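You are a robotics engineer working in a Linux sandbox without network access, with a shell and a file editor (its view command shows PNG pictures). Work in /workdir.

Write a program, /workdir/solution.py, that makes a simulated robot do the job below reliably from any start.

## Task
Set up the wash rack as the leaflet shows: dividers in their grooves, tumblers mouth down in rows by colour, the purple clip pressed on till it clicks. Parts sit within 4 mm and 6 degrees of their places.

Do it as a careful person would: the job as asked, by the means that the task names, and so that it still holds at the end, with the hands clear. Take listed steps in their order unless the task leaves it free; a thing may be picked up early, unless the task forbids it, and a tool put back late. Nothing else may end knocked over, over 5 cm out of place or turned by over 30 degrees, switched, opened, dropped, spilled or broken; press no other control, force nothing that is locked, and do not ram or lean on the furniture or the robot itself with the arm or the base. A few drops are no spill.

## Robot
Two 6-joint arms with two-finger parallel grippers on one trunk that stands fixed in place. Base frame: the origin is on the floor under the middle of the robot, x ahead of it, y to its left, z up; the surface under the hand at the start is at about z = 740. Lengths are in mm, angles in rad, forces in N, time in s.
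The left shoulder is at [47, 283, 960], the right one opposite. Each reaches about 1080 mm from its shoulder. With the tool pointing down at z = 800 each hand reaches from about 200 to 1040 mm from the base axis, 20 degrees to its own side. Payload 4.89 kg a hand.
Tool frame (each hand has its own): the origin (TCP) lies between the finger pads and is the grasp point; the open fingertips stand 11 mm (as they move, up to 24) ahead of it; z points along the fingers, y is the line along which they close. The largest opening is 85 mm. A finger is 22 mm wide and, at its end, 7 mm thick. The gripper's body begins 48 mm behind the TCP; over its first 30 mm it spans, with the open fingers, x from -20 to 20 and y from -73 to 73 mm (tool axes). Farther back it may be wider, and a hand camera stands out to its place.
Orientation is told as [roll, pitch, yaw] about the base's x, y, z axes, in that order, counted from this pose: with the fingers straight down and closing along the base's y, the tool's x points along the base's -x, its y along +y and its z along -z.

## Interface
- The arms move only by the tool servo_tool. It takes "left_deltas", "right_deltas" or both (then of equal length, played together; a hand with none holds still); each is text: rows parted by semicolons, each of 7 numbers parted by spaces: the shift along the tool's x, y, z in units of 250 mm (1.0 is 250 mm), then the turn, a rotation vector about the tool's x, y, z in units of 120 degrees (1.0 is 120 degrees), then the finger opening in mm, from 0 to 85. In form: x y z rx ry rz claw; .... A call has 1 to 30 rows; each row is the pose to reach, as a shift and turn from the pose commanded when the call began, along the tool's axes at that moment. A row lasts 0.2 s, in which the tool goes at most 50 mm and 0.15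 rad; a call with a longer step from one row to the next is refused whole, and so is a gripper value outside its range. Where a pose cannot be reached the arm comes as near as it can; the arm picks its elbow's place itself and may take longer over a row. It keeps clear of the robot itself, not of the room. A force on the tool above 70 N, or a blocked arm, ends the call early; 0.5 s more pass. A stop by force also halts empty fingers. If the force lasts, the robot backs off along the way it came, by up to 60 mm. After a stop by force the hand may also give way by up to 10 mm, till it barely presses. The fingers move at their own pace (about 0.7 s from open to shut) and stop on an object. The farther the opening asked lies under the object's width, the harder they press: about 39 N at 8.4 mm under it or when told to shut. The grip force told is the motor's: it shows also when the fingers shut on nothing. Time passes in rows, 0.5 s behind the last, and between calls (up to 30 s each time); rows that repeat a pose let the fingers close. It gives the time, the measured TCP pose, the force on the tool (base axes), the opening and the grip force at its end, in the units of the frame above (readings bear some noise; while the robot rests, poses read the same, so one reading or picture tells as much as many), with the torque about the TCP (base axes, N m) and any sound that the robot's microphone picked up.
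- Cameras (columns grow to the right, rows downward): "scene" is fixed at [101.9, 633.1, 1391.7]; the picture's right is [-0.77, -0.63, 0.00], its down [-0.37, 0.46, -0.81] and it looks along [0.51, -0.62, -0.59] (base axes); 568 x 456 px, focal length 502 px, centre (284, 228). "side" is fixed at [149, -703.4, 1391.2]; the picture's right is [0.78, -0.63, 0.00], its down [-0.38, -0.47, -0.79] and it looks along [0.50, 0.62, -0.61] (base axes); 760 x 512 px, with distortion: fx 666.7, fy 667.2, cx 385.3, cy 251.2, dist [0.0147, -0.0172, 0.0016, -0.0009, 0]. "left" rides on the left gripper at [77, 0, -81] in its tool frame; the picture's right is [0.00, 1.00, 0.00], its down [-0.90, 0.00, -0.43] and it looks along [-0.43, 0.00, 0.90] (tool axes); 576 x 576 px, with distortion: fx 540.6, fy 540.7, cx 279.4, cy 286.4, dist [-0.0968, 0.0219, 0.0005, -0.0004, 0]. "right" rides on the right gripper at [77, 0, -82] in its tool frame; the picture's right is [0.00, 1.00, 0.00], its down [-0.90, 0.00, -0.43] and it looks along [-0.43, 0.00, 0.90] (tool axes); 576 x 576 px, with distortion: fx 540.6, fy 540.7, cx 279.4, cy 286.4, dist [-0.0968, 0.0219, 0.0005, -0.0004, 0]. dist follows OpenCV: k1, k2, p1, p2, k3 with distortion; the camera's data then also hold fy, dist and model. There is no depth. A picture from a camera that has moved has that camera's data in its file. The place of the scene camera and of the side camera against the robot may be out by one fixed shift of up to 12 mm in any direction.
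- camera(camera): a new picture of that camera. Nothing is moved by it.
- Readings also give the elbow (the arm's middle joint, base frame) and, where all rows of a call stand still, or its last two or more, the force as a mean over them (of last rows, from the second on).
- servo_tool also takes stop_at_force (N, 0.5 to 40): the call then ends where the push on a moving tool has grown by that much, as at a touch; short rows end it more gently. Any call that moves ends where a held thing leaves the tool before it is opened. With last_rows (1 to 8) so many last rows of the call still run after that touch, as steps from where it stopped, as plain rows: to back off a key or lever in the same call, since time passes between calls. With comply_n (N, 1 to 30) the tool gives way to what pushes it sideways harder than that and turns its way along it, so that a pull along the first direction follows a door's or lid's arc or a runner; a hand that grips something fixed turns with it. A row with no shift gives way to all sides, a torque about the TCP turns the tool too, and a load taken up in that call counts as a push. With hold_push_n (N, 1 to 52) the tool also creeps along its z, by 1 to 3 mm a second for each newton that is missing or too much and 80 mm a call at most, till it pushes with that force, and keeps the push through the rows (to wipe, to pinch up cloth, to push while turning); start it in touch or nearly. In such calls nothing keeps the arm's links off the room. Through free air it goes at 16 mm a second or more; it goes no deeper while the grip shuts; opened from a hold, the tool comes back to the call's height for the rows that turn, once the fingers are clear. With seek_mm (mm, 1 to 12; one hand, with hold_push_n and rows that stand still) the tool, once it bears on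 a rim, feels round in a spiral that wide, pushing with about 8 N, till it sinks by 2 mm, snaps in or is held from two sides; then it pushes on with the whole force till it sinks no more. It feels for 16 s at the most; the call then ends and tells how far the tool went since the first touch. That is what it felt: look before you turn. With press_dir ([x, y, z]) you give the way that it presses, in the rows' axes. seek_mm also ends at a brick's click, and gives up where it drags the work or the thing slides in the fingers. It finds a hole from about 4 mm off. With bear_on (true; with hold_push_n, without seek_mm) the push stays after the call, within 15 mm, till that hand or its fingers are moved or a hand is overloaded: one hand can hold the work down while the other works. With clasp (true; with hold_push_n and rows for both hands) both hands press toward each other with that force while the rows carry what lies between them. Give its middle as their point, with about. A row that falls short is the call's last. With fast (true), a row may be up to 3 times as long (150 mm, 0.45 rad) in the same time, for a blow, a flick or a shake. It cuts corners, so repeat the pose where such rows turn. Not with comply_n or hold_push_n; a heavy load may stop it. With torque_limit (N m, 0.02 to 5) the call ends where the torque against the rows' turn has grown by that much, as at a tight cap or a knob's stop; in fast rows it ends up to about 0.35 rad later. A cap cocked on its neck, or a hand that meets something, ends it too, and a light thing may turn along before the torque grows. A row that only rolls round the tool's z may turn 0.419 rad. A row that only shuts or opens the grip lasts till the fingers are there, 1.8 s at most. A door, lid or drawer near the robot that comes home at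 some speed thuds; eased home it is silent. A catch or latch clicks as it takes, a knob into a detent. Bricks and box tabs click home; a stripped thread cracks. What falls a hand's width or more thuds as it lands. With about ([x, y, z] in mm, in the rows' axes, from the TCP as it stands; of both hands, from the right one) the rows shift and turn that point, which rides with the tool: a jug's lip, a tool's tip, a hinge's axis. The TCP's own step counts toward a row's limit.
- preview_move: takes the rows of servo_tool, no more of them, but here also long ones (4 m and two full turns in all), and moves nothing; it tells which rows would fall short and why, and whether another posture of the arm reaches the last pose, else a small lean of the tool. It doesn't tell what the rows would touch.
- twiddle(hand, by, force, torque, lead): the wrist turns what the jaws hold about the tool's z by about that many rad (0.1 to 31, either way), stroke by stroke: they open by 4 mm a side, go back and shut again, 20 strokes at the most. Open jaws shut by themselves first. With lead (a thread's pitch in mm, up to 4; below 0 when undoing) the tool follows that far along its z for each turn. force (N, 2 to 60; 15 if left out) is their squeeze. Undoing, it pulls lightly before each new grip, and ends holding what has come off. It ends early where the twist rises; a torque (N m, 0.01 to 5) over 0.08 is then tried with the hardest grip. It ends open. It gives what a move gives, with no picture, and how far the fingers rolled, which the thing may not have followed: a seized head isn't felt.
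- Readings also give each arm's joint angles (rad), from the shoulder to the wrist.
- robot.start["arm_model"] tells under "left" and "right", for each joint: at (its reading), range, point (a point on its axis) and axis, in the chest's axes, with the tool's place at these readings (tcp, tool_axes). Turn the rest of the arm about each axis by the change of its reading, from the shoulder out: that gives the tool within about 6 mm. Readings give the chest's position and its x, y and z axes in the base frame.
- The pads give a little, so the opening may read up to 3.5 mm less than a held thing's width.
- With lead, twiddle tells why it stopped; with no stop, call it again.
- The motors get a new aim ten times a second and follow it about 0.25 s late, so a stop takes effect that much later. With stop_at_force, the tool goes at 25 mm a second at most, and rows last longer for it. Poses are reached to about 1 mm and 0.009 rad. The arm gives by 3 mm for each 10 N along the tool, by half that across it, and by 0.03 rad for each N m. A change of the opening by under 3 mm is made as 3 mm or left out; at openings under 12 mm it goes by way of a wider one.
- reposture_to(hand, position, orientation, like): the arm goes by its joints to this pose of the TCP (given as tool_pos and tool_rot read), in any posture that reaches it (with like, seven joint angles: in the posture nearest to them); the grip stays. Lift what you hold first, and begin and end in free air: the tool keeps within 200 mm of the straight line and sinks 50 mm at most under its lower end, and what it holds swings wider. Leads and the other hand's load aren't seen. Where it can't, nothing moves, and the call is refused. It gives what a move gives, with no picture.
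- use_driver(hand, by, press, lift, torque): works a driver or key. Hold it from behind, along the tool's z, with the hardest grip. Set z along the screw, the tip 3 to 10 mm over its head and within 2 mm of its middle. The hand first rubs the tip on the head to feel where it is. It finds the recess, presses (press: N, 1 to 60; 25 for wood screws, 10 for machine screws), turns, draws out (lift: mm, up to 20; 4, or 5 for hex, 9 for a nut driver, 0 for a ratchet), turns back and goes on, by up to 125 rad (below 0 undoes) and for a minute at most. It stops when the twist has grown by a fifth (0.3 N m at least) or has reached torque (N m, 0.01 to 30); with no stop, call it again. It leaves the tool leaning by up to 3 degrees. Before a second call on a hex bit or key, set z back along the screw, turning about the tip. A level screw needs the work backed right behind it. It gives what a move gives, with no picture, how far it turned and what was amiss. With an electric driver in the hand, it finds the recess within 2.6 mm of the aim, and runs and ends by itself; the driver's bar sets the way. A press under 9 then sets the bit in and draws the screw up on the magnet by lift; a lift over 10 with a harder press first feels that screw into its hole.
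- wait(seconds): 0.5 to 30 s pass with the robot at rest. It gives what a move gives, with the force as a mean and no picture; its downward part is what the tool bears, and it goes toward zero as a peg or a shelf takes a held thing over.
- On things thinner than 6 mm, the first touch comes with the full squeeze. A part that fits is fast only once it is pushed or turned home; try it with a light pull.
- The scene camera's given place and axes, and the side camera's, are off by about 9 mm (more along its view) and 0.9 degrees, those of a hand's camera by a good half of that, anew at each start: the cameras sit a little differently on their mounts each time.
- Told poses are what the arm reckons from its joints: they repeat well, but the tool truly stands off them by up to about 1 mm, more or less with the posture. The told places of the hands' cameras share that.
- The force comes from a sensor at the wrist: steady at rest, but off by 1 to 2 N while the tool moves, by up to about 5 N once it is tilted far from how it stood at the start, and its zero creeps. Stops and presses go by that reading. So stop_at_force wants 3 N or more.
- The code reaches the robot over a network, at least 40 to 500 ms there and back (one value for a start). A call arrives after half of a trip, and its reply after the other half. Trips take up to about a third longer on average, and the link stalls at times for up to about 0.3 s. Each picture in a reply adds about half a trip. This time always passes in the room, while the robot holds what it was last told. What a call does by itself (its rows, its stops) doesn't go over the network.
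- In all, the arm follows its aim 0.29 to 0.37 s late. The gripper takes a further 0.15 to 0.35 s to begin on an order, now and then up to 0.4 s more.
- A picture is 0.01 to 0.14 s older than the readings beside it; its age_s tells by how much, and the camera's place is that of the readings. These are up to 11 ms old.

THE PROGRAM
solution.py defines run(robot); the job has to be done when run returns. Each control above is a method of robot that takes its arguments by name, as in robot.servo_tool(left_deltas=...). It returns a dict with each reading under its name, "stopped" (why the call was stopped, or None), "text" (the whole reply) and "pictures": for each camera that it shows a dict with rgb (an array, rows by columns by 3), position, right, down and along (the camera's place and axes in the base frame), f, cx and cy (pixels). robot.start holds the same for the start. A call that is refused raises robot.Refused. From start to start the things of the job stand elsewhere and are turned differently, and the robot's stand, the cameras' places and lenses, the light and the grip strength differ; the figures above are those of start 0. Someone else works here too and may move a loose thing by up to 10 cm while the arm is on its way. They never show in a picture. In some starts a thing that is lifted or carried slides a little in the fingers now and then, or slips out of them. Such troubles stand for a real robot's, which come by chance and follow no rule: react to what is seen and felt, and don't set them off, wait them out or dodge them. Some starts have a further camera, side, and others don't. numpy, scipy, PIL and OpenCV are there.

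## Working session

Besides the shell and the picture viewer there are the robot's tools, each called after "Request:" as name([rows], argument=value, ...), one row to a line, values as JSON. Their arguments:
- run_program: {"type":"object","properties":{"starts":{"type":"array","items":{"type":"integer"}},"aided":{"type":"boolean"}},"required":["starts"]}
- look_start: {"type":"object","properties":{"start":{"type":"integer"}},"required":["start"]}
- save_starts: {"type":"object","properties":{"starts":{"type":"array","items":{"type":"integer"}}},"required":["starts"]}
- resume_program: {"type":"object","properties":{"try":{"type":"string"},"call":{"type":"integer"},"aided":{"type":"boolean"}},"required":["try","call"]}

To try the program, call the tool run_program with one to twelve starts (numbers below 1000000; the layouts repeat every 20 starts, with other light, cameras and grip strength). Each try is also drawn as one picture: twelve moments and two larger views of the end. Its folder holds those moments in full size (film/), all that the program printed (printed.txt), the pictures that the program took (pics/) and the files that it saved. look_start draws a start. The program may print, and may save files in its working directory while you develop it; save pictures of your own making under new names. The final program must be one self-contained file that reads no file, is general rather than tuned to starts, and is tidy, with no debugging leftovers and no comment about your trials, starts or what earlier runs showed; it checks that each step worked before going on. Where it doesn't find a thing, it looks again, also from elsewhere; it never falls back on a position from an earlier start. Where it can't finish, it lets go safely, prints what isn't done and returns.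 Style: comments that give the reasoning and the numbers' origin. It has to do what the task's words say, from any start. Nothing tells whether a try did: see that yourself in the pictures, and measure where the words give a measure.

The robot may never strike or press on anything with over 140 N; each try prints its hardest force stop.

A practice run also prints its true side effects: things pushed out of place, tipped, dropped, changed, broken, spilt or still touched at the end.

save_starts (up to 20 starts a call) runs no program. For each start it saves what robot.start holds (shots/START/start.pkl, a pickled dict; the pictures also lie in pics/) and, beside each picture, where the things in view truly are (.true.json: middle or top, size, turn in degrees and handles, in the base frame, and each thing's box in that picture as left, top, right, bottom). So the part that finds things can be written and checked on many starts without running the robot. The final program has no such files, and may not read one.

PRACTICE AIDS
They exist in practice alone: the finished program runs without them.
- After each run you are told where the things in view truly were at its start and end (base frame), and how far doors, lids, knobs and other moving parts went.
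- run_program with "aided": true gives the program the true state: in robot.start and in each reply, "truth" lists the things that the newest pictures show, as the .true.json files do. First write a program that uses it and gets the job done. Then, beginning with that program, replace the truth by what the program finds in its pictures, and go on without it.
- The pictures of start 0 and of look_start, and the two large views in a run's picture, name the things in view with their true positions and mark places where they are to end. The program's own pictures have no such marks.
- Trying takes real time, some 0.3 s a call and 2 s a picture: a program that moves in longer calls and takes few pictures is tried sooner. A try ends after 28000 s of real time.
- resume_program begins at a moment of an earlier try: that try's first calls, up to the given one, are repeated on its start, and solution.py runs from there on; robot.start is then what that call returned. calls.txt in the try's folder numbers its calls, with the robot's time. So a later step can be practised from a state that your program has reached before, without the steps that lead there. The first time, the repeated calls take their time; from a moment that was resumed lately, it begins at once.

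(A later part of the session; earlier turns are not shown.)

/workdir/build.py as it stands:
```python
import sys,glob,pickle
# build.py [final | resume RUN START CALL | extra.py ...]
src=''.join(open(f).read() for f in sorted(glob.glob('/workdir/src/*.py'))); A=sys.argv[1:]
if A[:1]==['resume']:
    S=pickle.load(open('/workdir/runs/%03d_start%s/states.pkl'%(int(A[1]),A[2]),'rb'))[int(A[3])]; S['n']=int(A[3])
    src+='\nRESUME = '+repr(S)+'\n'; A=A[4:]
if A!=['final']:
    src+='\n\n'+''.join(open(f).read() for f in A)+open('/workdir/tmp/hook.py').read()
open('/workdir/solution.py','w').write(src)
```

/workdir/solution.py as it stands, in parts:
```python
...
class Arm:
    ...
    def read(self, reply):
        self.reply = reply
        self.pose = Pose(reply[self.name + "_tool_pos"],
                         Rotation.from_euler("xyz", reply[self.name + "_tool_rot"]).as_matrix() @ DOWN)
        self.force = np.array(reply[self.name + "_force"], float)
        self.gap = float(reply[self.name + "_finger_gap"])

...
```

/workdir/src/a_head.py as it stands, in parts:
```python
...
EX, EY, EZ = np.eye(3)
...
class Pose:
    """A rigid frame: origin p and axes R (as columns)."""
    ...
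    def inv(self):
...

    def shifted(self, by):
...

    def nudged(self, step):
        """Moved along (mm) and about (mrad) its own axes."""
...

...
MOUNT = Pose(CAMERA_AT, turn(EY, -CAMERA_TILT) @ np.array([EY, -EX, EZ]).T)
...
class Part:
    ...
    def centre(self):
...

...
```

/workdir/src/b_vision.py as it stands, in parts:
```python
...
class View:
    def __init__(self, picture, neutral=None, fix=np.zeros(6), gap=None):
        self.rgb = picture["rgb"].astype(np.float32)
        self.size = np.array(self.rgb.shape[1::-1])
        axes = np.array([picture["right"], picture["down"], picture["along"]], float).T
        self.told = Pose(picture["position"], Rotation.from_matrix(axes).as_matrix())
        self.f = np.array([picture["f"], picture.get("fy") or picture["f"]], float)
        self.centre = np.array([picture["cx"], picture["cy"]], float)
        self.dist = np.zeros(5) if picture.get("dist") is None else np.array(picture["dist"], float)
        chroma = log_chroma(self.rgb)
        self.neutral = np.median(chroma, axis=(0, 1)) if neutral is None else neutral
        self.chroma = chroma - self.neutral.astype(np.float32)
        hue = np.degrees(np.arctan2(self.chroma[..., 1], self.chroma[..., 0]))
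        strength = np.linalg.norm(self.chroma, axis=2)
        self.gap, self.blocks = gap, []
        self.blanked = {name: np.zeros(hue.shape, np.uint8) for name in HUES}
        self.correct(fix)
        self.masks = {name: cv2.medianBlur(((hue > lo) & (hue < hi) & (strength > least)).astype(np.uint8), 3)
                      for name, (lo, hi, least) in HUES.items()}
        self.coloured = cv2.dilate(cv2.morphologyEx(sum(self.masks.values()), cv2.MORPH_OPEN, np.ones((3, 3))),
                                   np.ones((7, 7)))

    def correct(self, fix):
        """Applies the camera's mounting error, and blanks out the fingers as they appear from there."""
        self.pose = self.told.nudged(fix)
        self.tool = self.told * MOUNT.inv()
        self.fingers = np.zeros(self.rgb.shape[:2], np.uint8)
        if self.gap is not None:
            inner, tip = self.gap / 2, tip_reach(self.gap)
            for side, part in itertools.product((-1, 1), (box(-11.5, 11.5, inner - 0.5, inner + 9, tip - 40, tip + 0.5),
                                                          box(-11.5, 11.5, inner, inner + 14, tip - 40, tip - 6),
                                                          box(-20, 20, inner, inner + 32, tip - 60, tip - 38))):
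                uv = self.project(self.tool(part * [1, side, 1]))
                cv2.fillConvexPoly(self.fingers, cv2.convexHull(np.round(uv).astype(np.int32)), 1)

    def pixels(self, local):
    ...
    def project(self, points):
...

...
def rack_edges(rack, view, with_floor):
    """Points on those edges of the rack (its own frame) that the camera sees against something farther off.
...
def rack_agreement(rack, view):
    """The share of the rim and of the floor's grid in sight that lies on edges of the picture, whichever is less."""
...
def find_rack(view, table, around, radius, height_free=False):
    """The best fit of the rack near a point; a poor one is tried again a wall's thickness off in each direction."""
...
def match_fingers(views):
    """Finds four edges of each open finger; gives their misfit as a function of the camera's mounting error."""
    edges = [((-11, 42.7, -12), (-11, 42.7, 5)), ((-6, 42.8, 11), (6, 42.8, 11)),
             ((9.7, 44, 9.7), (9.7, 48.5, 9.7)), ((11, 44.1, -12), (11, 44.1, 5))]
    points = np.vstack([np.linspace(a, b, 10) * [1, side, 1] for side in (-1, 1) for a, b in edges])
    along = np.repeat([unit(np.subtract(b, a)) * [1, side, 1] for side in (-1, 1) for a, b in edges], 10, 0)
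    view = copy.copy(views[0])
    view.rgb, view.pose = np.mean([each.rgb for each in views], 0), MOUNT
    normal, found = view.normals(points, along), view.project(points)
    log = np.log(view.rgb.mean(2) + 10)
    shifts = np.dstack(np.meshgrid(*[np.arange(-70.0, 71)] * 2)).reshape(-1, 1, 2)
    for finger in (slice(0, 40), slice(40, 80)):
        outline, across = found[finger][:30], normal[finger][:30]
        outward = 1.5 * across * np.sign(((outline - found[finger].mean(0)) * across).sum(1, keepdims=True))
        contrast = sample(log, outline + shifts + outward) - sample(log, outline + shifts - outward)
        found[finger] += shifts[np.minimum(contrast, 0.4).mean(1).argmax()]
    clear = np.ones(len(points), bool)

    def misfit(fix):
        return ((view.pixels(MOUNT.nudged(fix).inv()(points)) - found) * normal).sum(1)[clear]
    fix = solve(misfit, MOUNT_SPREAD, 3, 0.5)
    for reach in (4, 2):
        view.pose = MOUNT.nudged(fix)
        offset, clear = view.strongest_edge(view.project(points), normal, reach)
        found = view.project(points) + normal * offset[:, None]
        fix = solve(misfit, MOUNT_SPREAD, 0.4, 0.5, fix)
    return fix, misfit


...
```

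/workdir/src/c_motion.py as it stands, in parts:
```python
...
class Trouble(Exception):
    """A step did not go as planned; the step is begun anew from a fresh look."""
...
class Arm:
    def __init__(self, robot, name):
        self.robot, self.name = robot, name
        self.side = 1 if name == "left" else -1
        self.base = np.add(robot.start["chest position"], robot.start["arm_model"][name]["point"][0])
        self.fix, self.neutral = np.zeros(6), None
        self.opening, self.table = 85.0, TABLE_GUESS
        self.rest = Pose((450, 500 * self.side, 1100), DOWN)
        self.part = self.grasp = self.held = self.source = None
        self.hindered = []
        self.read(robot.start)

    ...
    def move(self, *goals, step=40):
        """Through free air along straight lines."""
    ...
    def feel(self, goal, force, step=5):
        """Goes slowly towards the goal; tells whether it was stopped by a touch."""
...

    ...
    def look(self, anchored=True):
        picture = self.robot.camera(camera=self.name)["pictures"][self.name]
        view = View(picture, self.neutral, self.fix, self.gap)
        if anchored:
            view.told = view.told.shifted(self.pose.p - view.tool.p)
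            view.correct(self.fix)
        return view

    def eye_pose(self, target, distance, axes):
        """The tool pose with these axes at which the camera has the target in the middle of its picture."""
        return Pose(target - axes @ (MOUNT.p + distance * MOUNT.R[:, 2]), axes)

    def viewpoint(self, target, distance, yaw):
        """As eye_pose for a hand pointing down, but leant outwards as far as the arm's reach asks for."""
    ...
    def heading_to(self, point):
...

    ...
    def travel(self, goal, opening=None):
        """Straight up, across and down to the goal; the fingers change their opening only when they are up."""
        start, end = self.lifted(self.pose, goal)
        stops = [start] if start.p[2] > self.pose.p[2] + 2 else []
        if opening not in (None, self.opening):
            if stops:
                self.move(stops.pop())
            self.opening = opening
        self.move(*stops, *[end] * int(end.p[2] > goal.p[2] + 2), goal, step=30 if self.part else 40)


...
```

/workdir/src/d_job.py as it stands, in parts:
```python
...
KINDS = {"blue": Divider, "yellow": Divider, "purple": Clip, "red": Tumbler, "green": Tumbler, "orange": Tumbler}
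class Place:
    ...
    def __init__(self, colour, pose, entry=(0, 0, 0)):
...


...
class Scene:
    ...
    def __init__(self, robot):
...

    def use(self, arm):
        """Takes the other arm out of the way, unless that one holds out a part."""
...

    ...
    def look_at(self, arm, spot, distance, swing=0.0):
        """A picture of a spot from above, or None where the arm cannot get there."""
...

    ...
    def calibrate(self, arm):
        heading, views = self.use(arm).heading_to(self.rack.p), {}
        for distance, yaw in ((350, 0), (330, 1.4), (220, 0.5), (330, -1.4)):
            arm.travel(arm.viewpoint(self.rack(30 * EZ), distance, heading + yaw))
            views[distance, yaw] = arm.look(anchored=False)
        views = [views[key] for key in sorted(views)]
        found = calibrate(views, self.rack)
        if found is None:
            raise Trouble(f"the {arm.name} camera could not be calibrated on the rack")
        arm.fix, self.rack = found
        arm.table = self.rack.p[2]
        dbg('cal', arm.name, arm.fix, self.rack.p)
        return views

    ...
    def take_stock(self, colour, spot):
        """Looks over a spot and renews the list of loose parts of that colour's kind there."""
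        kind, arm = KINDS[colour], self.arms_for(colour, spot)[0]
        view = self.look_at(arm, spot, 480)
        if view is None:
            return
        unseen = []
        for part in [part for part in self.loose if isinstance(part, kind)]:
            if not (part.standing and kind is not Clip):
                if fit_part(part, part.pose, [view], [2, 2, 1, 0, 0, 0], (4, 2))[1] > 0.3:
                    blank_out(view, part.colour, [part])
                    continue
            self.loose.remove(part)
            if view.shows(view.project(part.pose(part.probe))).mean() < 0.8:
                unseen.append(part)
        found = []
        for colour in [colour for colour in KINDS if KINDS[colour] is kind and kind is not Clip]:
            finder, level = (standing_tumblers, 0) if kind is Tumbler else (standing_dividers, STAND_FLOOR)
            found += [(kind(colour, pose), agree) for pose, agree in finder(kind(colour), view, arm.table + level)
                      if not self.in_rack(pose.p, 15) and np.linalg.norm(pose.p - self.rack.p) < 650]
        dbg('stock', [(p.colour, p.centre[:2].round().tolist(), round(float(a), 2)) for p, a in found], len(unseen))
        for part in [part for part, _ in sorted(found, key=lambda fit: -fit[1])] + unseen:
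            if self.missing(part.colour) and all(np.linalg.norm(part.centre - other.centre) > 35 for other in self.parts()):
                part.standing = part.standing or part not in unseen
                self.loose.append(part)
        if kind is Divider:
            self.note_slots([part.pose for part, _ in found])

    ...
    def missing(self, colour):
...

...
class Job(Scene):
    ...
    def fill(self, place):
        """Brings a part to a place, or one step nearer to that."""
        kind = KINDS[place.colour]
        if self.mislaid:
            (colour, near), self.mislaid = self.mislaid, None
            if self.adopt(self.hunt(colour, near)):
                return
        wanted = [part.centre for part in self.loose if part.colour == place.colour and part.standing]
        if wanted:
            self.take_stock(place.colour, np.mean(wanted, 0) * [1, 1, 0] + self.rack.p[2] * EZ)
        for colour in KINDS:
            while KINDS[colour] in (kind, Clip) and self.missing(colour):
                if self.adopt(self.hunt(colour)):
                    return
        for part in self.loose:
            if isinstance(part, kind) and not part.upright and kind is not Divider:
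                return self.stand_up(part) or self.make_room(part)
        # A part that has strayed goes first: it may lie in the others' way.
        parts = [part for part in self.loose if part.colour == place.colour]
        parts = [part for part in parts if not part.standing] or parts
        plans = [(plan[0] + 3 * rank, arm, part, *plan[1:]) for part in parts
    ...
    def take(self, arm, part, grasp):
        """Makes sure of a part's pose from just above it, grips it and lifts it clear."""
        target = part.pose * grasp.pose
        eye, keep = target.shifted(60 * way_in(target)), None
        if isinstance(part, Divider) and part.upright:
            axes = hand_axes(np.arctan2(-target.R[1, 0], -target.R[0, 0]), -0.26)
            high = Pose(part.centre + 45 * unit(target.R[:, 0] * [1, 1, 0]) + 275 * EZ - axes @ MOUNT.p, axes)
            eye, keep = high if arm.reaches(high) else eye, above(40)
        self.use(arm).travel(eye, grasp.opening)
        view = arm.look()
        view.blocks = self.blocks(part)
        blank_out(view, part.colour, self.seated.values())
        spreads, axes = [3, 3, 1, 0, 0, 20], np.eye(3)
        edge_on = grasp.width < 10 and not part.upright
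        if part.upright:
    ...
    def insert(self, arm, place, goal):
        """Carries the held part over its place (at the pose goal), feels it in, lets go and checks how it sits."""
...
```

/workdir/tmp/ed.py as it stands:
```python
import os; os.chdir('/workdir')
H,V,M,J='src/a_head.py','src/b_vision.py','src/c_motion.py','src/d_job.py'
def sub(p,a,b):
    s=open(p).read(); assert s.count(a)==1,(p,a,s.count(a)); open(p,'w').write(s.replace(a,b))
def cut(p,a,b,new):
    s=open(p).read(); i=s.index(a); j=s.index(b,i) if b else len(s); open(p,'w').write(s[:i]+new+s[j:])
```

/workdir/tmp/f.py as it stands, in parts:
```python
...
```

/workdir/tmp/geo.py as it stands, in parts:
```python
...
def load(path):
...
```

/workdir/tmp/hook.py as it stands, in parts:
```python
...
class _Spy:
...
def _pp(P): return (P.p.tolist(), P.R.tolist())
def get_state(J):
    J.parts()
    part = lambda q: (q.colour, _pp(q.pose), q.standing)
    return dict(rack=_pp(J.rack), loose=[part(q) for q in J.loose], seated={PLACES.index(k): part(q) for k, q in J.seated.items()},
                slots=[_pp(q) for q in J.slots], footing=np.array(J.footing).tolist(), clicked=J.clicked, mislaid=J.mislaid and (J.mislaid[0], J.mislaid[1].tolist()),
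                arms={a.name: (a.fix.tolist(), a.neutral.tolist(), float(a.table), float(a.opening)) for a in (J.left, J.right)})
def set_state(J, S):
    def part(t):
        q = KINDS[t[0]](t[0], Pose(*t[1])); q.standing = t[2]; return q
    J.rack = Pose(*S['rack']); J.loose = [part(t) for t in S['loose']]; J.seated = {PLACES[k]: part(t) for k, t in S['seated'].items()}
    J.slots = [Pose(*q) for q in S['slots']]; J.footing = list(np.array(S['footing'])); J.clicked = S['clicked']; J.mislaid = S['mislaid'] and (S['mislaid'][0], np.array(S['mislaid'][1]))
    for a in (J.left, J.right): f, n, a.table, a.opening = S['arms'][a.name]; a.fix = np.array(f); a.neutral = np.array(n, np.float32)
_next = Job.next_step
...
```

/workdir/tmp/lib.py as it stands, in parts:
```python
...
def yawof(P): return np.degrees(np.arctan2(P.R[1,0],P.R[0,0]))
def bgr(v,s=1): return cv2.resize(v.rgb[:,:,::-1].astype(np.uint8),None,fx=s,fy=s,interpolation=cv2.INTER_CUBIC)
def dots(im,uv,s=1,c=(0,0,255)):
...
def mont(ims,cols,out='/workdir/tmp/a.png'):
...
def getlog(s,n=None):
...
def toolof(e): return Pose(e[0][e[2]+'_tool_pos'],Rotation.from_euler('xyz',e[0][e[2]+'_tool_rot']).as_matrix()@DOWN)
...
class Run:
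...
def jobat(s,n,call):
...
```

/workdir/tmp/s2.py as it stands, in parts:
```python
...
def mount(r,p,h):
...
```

```bash
cd /workdir && ls runs/024_start49/film; cd tmp; python f.py 49 24 39 40 43 && python - <<'E'
import cv2,numpy as np,glob
from lib import *
a=cv2.imread('a.png'); fs=sorted(glob.glob('/workdir/runs/024_start49/film/*'))
b=[cv2.imread(f) for f in fs if 'end' in f or 'last' in f][:2] or [cv2.imread(f) for f in fs[-2:]]
b=np.hstack([cv2.resize(x,(720,540)) for x in b]); cv2.imwrite('a.png',np.vstack([a,cv2.resize(b,(1440,540))]))
L=getlog(49,24); r=L[-1][0]; print({k:r[k] for k in r if 'left' in k})
J=jobat(49,24,163); print(J.rack.p,[(p.colour,p.centre.round()) for p in J.loose])
E
```

```text
00_0s.png
01_18s.png
02_49s.png
03_67s.png
04_91s.png
05_109s.png
06_140s.png
07_166s.png
08_210s.png
09_247s.png
10_309s.png
11_366s.png
{'left_tool_pos': [583.0, -142.7, 818.4], 'left_tool_rot': [-0.002, 1.063, -2.267], 'left_force': [-1.1, 0.2, -0.4], 'left_ft_torque': [0.03, -0.09, -0.09], 'left_finger_gap': 59.1, 'left_grasp_force': 0.1, 'left_joint angles': [0.916, 1.079, 0.0, 0.993, 1.695, 2.59, -1.138], 'left_elbow': [282.1, 119.0, 1161.1], "left joints allow a turn about the tool's z of": [1.92, -4.189]}
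[735.61 -79.33 739.51] [('red', array([ 619., -329.,  782.])), ('red', array([ 627., -470.,  782.])), ('red', array([ 717., -358.,  782.])), ('green', array([ 719., -253.,  782.])), ('green', array([ 920., -290.,  782.])), ('orange', array([ 713., -473.,  782.])), ('orange', array([ 854., -438.,  782.])), ('orange', array([ 813., -249.,  782.]))]
```

View /workdir/tmp/a.png

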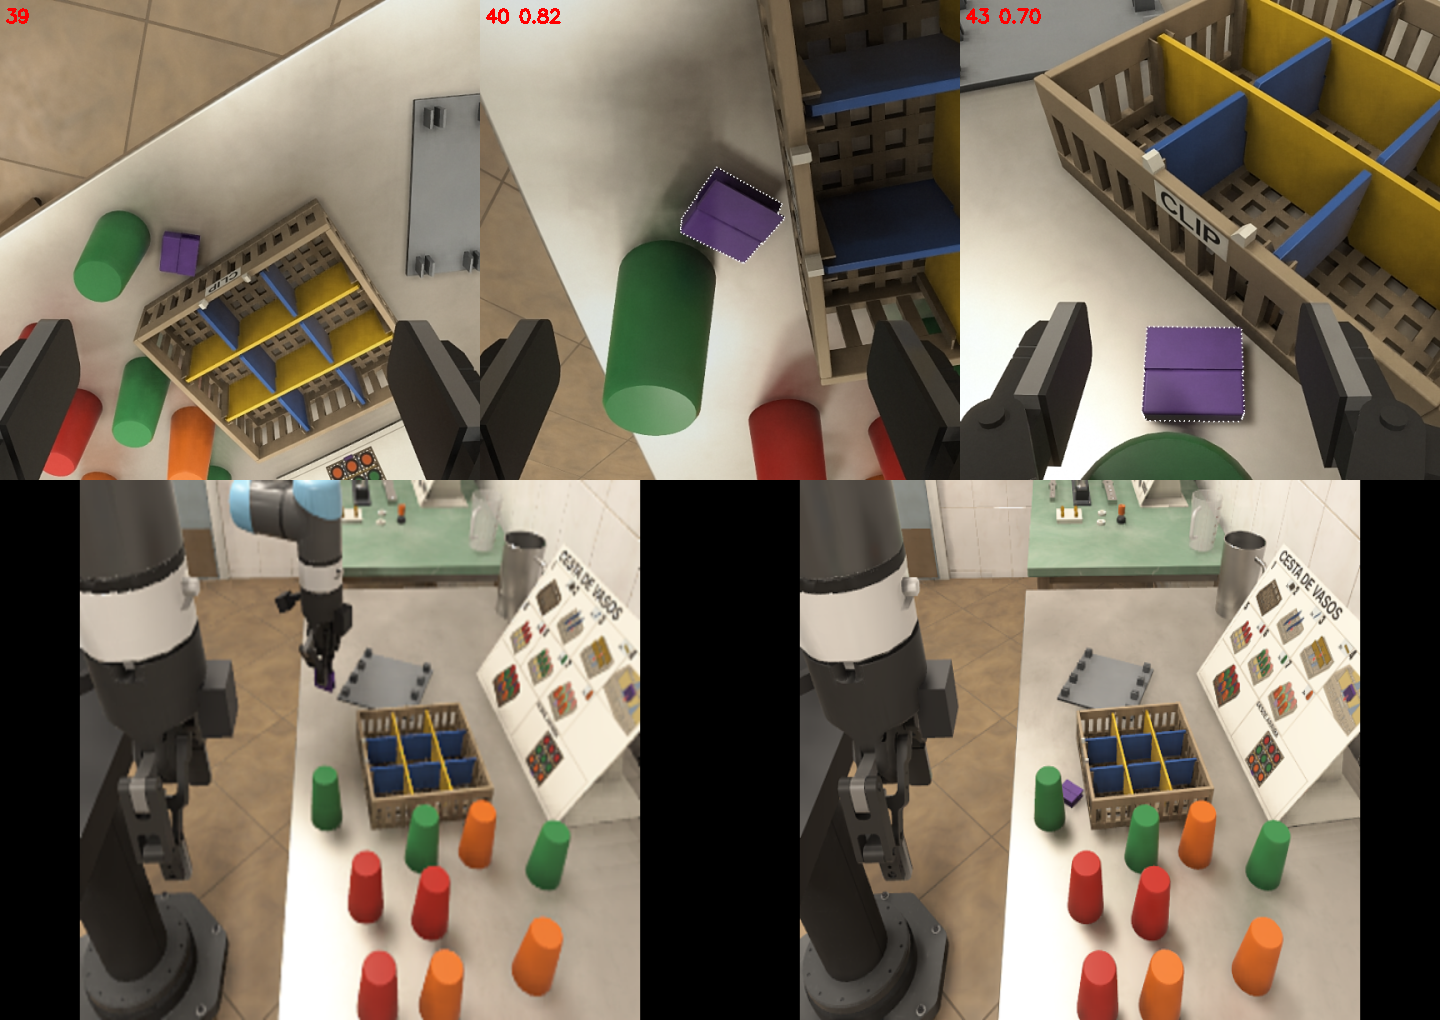

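```bash
cd /workdir/tmp && grep -h "# cal" ../runs/0{17,18,21,22,23,24}_*/trace.txt | python -c "
import sys,re,numpy as np
np.set_printoptions(precision=2,suppress=True)
A=np.array([[float(x) for x in re.findall(r'-?\d+\.?\d*(?:e-?\d+)?',l)] for l in sys.stdin])
print(len(A),A.mean(0),A.std(0)); print(np.sort(A[:,8])[[0,1,2,3,4,-4,-3,-2,-1]]); print(np.sort(A[:,2])[[0,1,2,3,4,-4,-3,-2,-1]])"
cat > t42.py <<'E'
from lib import *
s,n=int(sys.argv[1]),int(sys.argv[2]); R=Run(s,n); a=int(sys.argv[3])
vs=[View(R.L[i][1],R.neutral[R.L[i][2]],np.zeros(6),85.) for i in (a+2,a+3,a+1,a)]
fix,mf=match_fingers(vs); print('fingers',fix,len(mf(fix)),np.abs(mf(fix)).mean())
rack=jobat(s,n,100).rack
for v in vs[1:]:
    v.correct(fix); own,ag=find_rack(v,738.8,rack.p,20,True); print(own.p,yawof(own),ag)
f,r=calibrate(vs,Pose([*rack.p[:2],738.8],rack.R)); print(f,r.p,[round(rack_agreement(r,v),2) for v in vs],np.abs(mf(f)).mean())
ims=[]
for v in vs:
    im=bgr(v,2); dots(im,v.project(r(rack_edges(r,v,True)[0])),2,(0,0,255))
    edges = [((-11, 42.7, -12), (-11, 42.7, 5)), ((-6, 42.8, 11), (6, 42.8, 11)),((9.7, 44, 9.7), (9.7, 48.5, 9.7)), ((11, 44.1, -12), (11, 44.1, 5))]
    dots(im,v.project(v.tool(np.vstack([np.linspace(a, b, 10) * [1, side, 1] for side in (-1, 1) for a, b in edges]))),2,(0,255,0)); ims.append(im)
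mont([cv2.resize(i,(800,800),interpolation=cv2.INTER_AREA) for i in ims[:2]],2)
E
python t42.py 48 24 3
```

```text
132 [ -0.01  -0.25   0.98  -0.15   1.06  -0.41 718.69  21.32 739.16] [ 2.84  3.59  6.3   5.12  4.86  4.86 58.08 72.77  0.6 ]
[735.48 738.04 738.12 738.21 738.21 740.09 740.25 740.45 740.48]
[-13.21 -12.86 -12.85 -12.82 -12.68  12.08  12.22  12.27  12.47]
fingers [ -2.56   2.63 -12.45  -0.93  -0.47   0.61] 79 0.33159478535869275
[722.33  99.89 734.68] 5.960225467621422 0.9788359788359788
[725.52 101.43 734.64] 6.044421622901323 0.9661016949152542
[724.29  99.14 734.6 ] 5.979997409239469 0.8290155440414507
[ -3.38   2.71 -13.21   1.11   5.73  -0.14] [723.88 100.98 735.48] [np.float64(0.56), np.float64(0.96), np.float64(0.94), np.float64(0.84)] 0.6769753955819477
```

View /workdir/tmp/a.png

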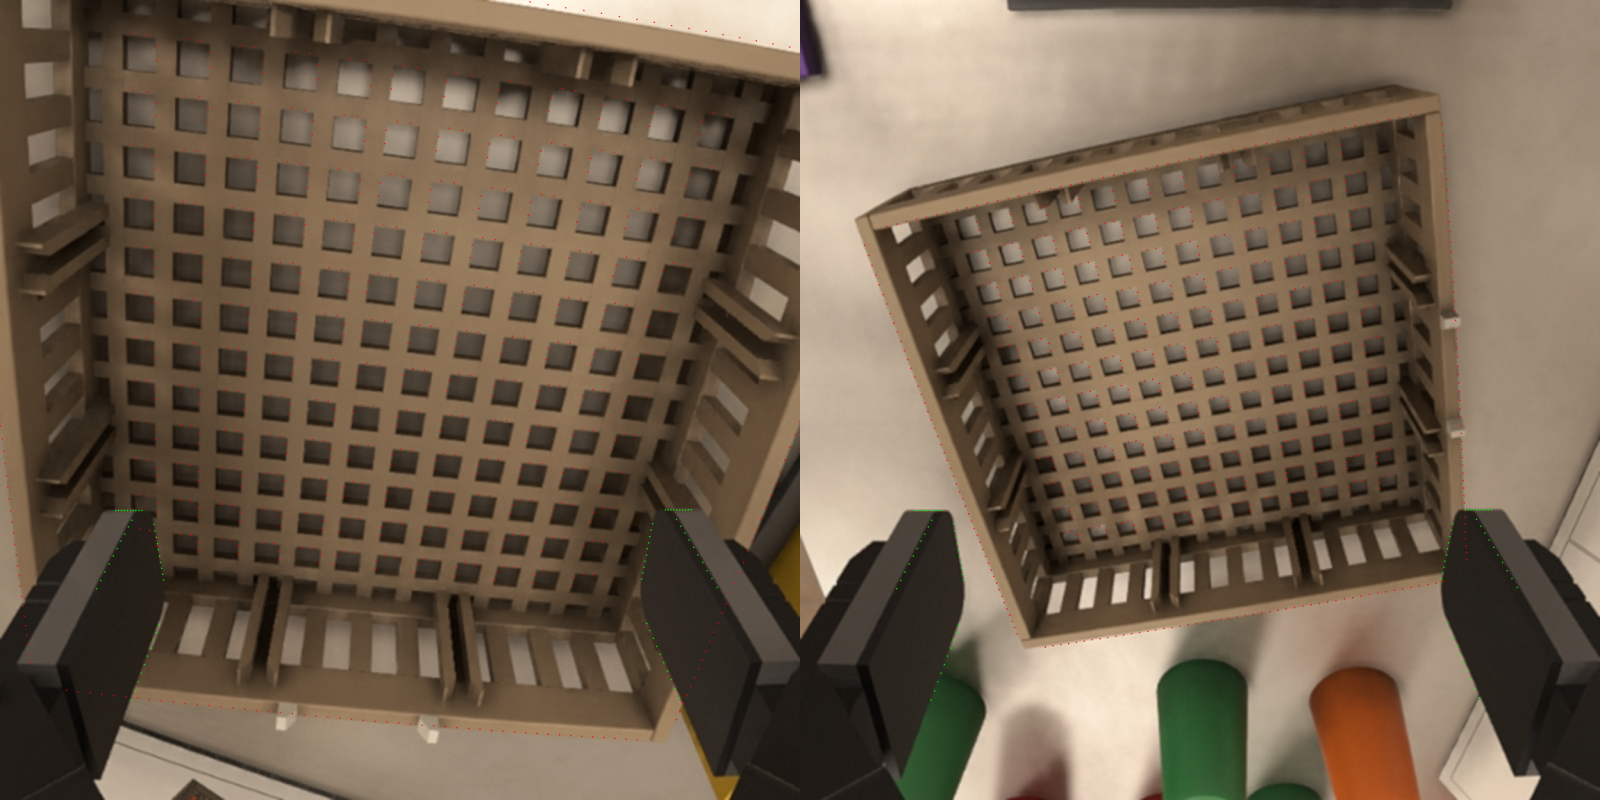

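```bash
cd /workdir/tmp && cat > t43.py <<'E'
from lib import *
for s,n in [(48,24),(49,24),(50,24),(8,18),(28,14)]:
    try: L=getlog(s,n)[:12]
    except Exception as e: continue
    print(s)
    for e in L:
        v=View(e[1]); T=toolof(e); d=T.inv()*v.tool
        if s==48 or e is L[3] or e is L[8]: print('  ',e[2],d.p,1000*Rotation.from_matrix(d.R).as_rotvec(),v.f,v.centre,v.dist[:2],e[1].get('age_s'),e[0][e[2]+'_finger_gap'])
E
python t43.py
```

```text
48
   right [0.49 0.51 0.09] [-0.43 -2.1   1.68] [540.6 540.7] [279.4 286.4] [-0.1   0.02] 0.03 85.2
   left [-1.46  0.    4.63] [ 0.05 -1.26  1.34] [540.6 540.7] [279.4 286.4] [-0.1   0.02] 0.039 85.2
   left [-1.22 -0.8   4.37] [ 0.16 -0.56  2.49] [540.6 540.7] [279.4 286.4] [-0.1   0.02] 0.045 85.2
   left [-1.3  -0.6   4.27] [-0.89 -0.41  1.5 ] [540.6 540.7] [279.4 286.4] [-0.1   0.02] 0.021 85.2
   left [-1.56  0.56  4.43] [-0.45 -0.27  2.39] [540.6 540.7] [279.4 286.4] [-0.1   0.02] 0.019 85.2
   left [-1.24 -0.64  4.57] [-0.73 -1.4   0.82] [540.6 540.7] [279.4 286.4] [-0.1   0.02] 0.049 85.2
   left [-2.87 -1.18  4.51] [0.59 1.35 0.81] [540.6 540.7] [279.4 286.4] [-0.1   0.02] 0.036 85.2
   right [0.4  0.63 0.2 ] [-1.11 -2.73  2.01] [540.6 540.7] [279.4 286.4] [-0.1   0.02] 0.055 85.2
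   right [-0.28 -0.3   0.23] [ 0.79 -1.    1.59] [540.6 540.7] [279.4 286.4] [-0.1   0.02] 0.04 85.2
   right [-0.2   0.54  0.05] [-0.42 -0.59  0.18] [540.6 540.7] [279.4 286.4] [-0.1   0.02] 0.027 85.2
   right [ 1.01  0.25 -0.02] [-2.2  -0.98  1.14] [540.6 540.7] [279.4 286.4] [-0.1   0.02] 0.044 85.2
   right [0.57 0.58 0.21] [ 0.29 -1.91  0.76] [540.6 540.7] [279.4 286.4] [-0.1   0.02] 0.025 85.2
49
   left [-0.82  0.61  0.06] [ 0.68  0.05 -0.33] [540.6 540.7] [279.4 286.4] [-0.1   0.02] 0.105 85.1
   right [ 0.42  0.06 -0.04] [-0.59 -0.35 -0.18] [540.6 540.7] [279.4 286.4] [-0.1   0.02] 0.107 85.1
50
   left [0.5  0.57 0.28] [-1.49 -0.92 -0.68] [540.6 540.7] [279.4 286.4] [-0.1   0.02] 0.042 85.2
   right [ 0.69  0.68 -0.33] [ 1.6  -1.67  0.35] [540.6 540.7] [279.4 286.4] [-0.1   0.02] 0.031 85.2
8
   left [ 1.39 -0.38 -0.67] [ 1.4  -2.24  0.32] [540.6 540.7] [279.4 286.4] [-0.1   0.02] 0.028 85.1
   right [-0.68 -0.54  0.51] [-0.91  0.26  0.43] [540.6 540.7] [279.4 286.4] [-0.1   0.02] 0.048 85.1
28
   left [ 0.59 -1.03  0.03] [ 0.35 -0.22 -0.18] [540.6 540.7] [279.4 286.4] [-0.1   0.02] 0.02 85.1
   right [-0.88  0.35  0.1 ] [0.83 0.62 0.9 ] [540.6 540.7] [279.4 286.4] [-0.1   0.02] 0.029 85.1
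```

```bash
cd /workdir/tmp && cat > t44.py <<'E'
from lib import *
import multiprocessing as mp
def first(d,k):
    if os.path.exists(d+'/log.pkl'): L=pickle.load(open(d+'/log.pkl','rb'))[:k]
    else:
        f=open(d+'/log2.pkl','rb'); L=[pickle.load(f) for _ in range(k)]
    for e in L: e[1]['rgb']=cv2.imdecode(e[1]['rgb'],1)
    return L
def one(d):
    out=[]
    try: L=first(d,11); S=pickle.load(open(d+'/states.pkl','rb')); S=S[min(S)]
    except Exception: return out
    if [e[2] for e in L]!=['right']+['left']*6+['right']*4: return out
    for a,nm in ((3,'left'),(7,'right')):
        es=[L[i] for i in (a+2,a+3,a+1,a)]; row=[]
        for mode in 'ABC':
            vs=[View(e[1],np.float32(S['arms'][nm][1]),np.zeros(6),85.) for e in es]
            offs=np.array([v.tool.inv()(toolof(e).p) for v,e in zip(vs,es)])
            for v,o in zip(vs,offs):
                if mode!='A': v.told=v.told.shifted(v.tool.R@(offs.mean(0) if mode=='B' else o))
            r=calibrate(vs,Pose(*S['rack']))
            row+=[np.nan]*2 if r is None else [r[1].p[2],np.mean([rack_agreement(r[1],v) for v in vs])]
        out.append([int(d.split('start')[1]),*offs.mean(0),*row])
    return out
if __name__=='__main__':
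    ds=sorted(glob.glob('/workdir/runs/024_*')+glob.glob('/workdir/runs/017_*'))
    A=np.array(sum(mp.Pool(2).map(one,ds),[])); print(len(A)); print(A[np.argsort(-np.abs(A[:,1:4]).max(1))[:6]])
    B=A[A[:,0]!=48]; print(np.nanmean(B,0),np.nanstd(B,0),np.isnan(B).sum(0))
E
time python t44.py
```

```text
48
[[ 48.     1.74   0.46  -4.44 735.48   0.83 739.8    0.92 739.98   0.91]
 [ 50.    -0.74  -0.24  -0.34 738.12   0.92 738.45   0.93 738.63   0.89]
 [ 36.     0.66  -0.24   0.31 739.63   0.79 739.33   0.76 739.27   0.79]
 [ 51.    -0.04   0.66   0.23 738.36   0.92 738.41   0.92 738.57   0.93]
 [ 57.    -0.59   0.55   0.06 739.1    0.95 739.18   0.95 739.12   0.92]
 [ 44.    -0.27  -0.56   0.28 739.15   0.91 738.98   0.91 739.14   0.9 ]]
[ 47.48  -0.05   0.04   0.08 739.25   0.9  739.2    0.89 739.24   0.89] [7.07 0.33 0.33 0.14 0.44 0.05 0.41 0.05 0.41 0.04] [0 0 0 0 0 0 0 0 0 0]
real	0m48.750s
user	1m33.768s
sys	0m0.940s
```

```bash
cd /workdir && grep -n "MOUNT\b" src/*.py | cut -c1-150 && python - <<'E'
import sys; sys.path.insert(0,'/workdir/tmp')
from ed import *
sub(V,'def __init__(self, picture, neutral=None, fix=np.zeros(6), gap=None):','def __init__(self, picture, neutral=None, fix=np.zeros(6), gap=None, mount=MOUNT):')
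sub(V,'self.gap, self.blocks = gap, []','self.gap, self.mount, self.blocks = gap, mount, []')
sub(V,'self.tool = self.told * MOUNT.inv()','self.tool = self.told * self.mount.inv()')
sub(V,'for each in views], 0), MOUNT\n','for each in views], 0), view.mount\n')
sub(V,'view.pixels(MOUNT.nudged(fix).inv()(points))','view.pixels(view.mount.nudged(fix).inv()(points))')
sub(V,'view.pose = MOUNT.nudged(fix)','view.pose = view.mount.nudged(fix)')
sub(M,'self.fix, self.neutral = np.zeros(6), None','self.mount, self.fix, self.neutral = MOUNT, np.zeros(6), None')
sub(M,'View(picture, self.neutral, self.fix, self.gap)','View(picture, self.neutral, self.fix, self.gap, self.mount)')
sub(M,'(MOUNT.p + distance * MOUNT.R[:, 2])','(self.mount.p + distance * self.mount.R[:, 2])')
sub(J,'axes @ MOUNT.p','axes @ arm.mount.p')
cut(J,'        heading, views = self.use(arm)','        found = calibrate(views','''        heading, views, mounts = self.use(arm).heading_to(self.rack.p), {}, []
        for distance, yaw in ((350, 0), (330, 1.4), (220, 0.5), (330, -1.4)):
            arm.travel(arm.viewpoint(self.rack(30 * EZ), distance, heading + yaw))
            views[distance, yaw] = arm.look(anchored=False)
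            mounts.append(arm.pose.inv() * views[distance, yaw].told)
        views = [views[key] for key in sorted(views)]
        arm.mount = Pose(np.mean([mount.p for mount in mounts], 0),
                         Rotation.from_matrix([mount.R for mount in mounts]).mean().as_matrix())
        for view in views:
            view.mount = arm.mount
''')
# travel: guarded descent
sub(M,'''        self.move(*stops, *[end] * int(end.p[2] > goal.p[2] + 2), goal, step=30 if self.part else 40)
''','''        low = end.p[2] > goal.p[2] + 2
        self.move(*stops, end if low else goal, step=30 if self.part else 40)
        if low:
            if self.feel(goal, 6):
                self.hindered.append(goal)
                self.move(end, step=15)
                raise Trouble(f"the {self.name} hand met something on its way down")
            self.move(goal)
''')
sub(J,'''        for colour in KINDS:
            while KINDS[colour] in (kind, Clip) and self.missing(colour):
''','''        # A hand that fetches a stray may come low among the tumblers, and they may have been moved since they were seen.
        for spot in [part.centre for part in self.loose if isinstance(part, kind) and not part.standing]:
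            self.take_stock("red", spot)
        for colour in KINDS:
            while self.missing(colour):
''')
sub(J,'np.mean(wanted, 0) * [1, 1, 0] + self.rack.p[2] * EZ)','np.mean(wanted, 0))')
sub(J,'view = self.look_at(arm, spot, 480)','view = self.look_at(arm, np.r_[spot[:2], arm.table], 480)')
E
sed -n '/def fill/,/parts = \[part/p' src/d_job.py
```

```text
src/a_head.py:63:MOUNT = Pose(CAMERA_AT, turn(EY, -CAMERA_TILT) @ np.array([EY, -EX, EZ]).T)
src/b_vision.py:40:        self.tool = self.told * MOUNT.inv()
src/b_vision.py:230:    view.rgb, view.pose = np.mean([each.rgb for each in views], 0), MOUNT
src/b_vision.py:242:        return ((view.pixels(MOUNT.nudged(fix).inv()(points)) - found) * normal).sum(1)[clear]
src/b_vision.py:245:        view.pose = MOUNT.nudged(fix)
src/c_motion.py:169:        return Pose(target - axes @ (MOUNT.p + distance * MOUNT.R[:, 2]), axes)
src/d_job.py:436:            high = Pose(part.centre + 45 * unit(target.R[:, 0] * [1, 1, 0]) + 275 * EZ - axes @ MOUNT.p, axes)
    def fill(self, place):
        """Brings a part to a place, or one step nearer to that."""
        kind = KINDS[place.colour]
        if self.mislaid:
            (colour, near), self.mislaid = self.mislaid, None
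            if self.adopt(self.hunt(colour, near)):
                return
        wanted = [part.centre for part in self.loose if part.colour == place.colour and part.standing]
        if wanted:
            self.take_stock(place.colour, np.mean(wanted, 0))
        # A hand that fetches a stray may come low among the tumblers, and they may have been moved since they were seen.
        for spot in [part.centre for part in self.loose if isinstance(part, kind) and not part.standing]:
            self.take_stock("red", spot)
        for colour in KINDS:
            while self.missing(colour):
                if self.adopt(self.hunt(colour)):
                    return
        for part in self.loose:
            if isinstance(part, kind) and not part.upright and kind is not Divider:
                return self.stand_up(part) or self.make_room(part)
        # A part that has strayed goes first: it may lie in the others' way.
        parts = [part for part in self.loose if part.colour == place.colour]
```

```bash
cd /workdir && python - <<'E'
import sys; sys.path.insert(0,'/workdir/tmp')
from ed import *
h='/workdir/tmp/hook.py'
sub(h,"float(a.opening)) for","float(a.opening), _pp(a.mount)) for")
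sub(h,"f, n, a.table, a.opening = S['arms'][a.name];","f, n, a.table, a.opening, *m = S['arms'][a.name]; a.mount = Pose(*m[0]) if m else MOUNT;")
E
python build.py && python -c "import ast;ast.parse(open('solution.py').read())"
```

```text
(no output)
```

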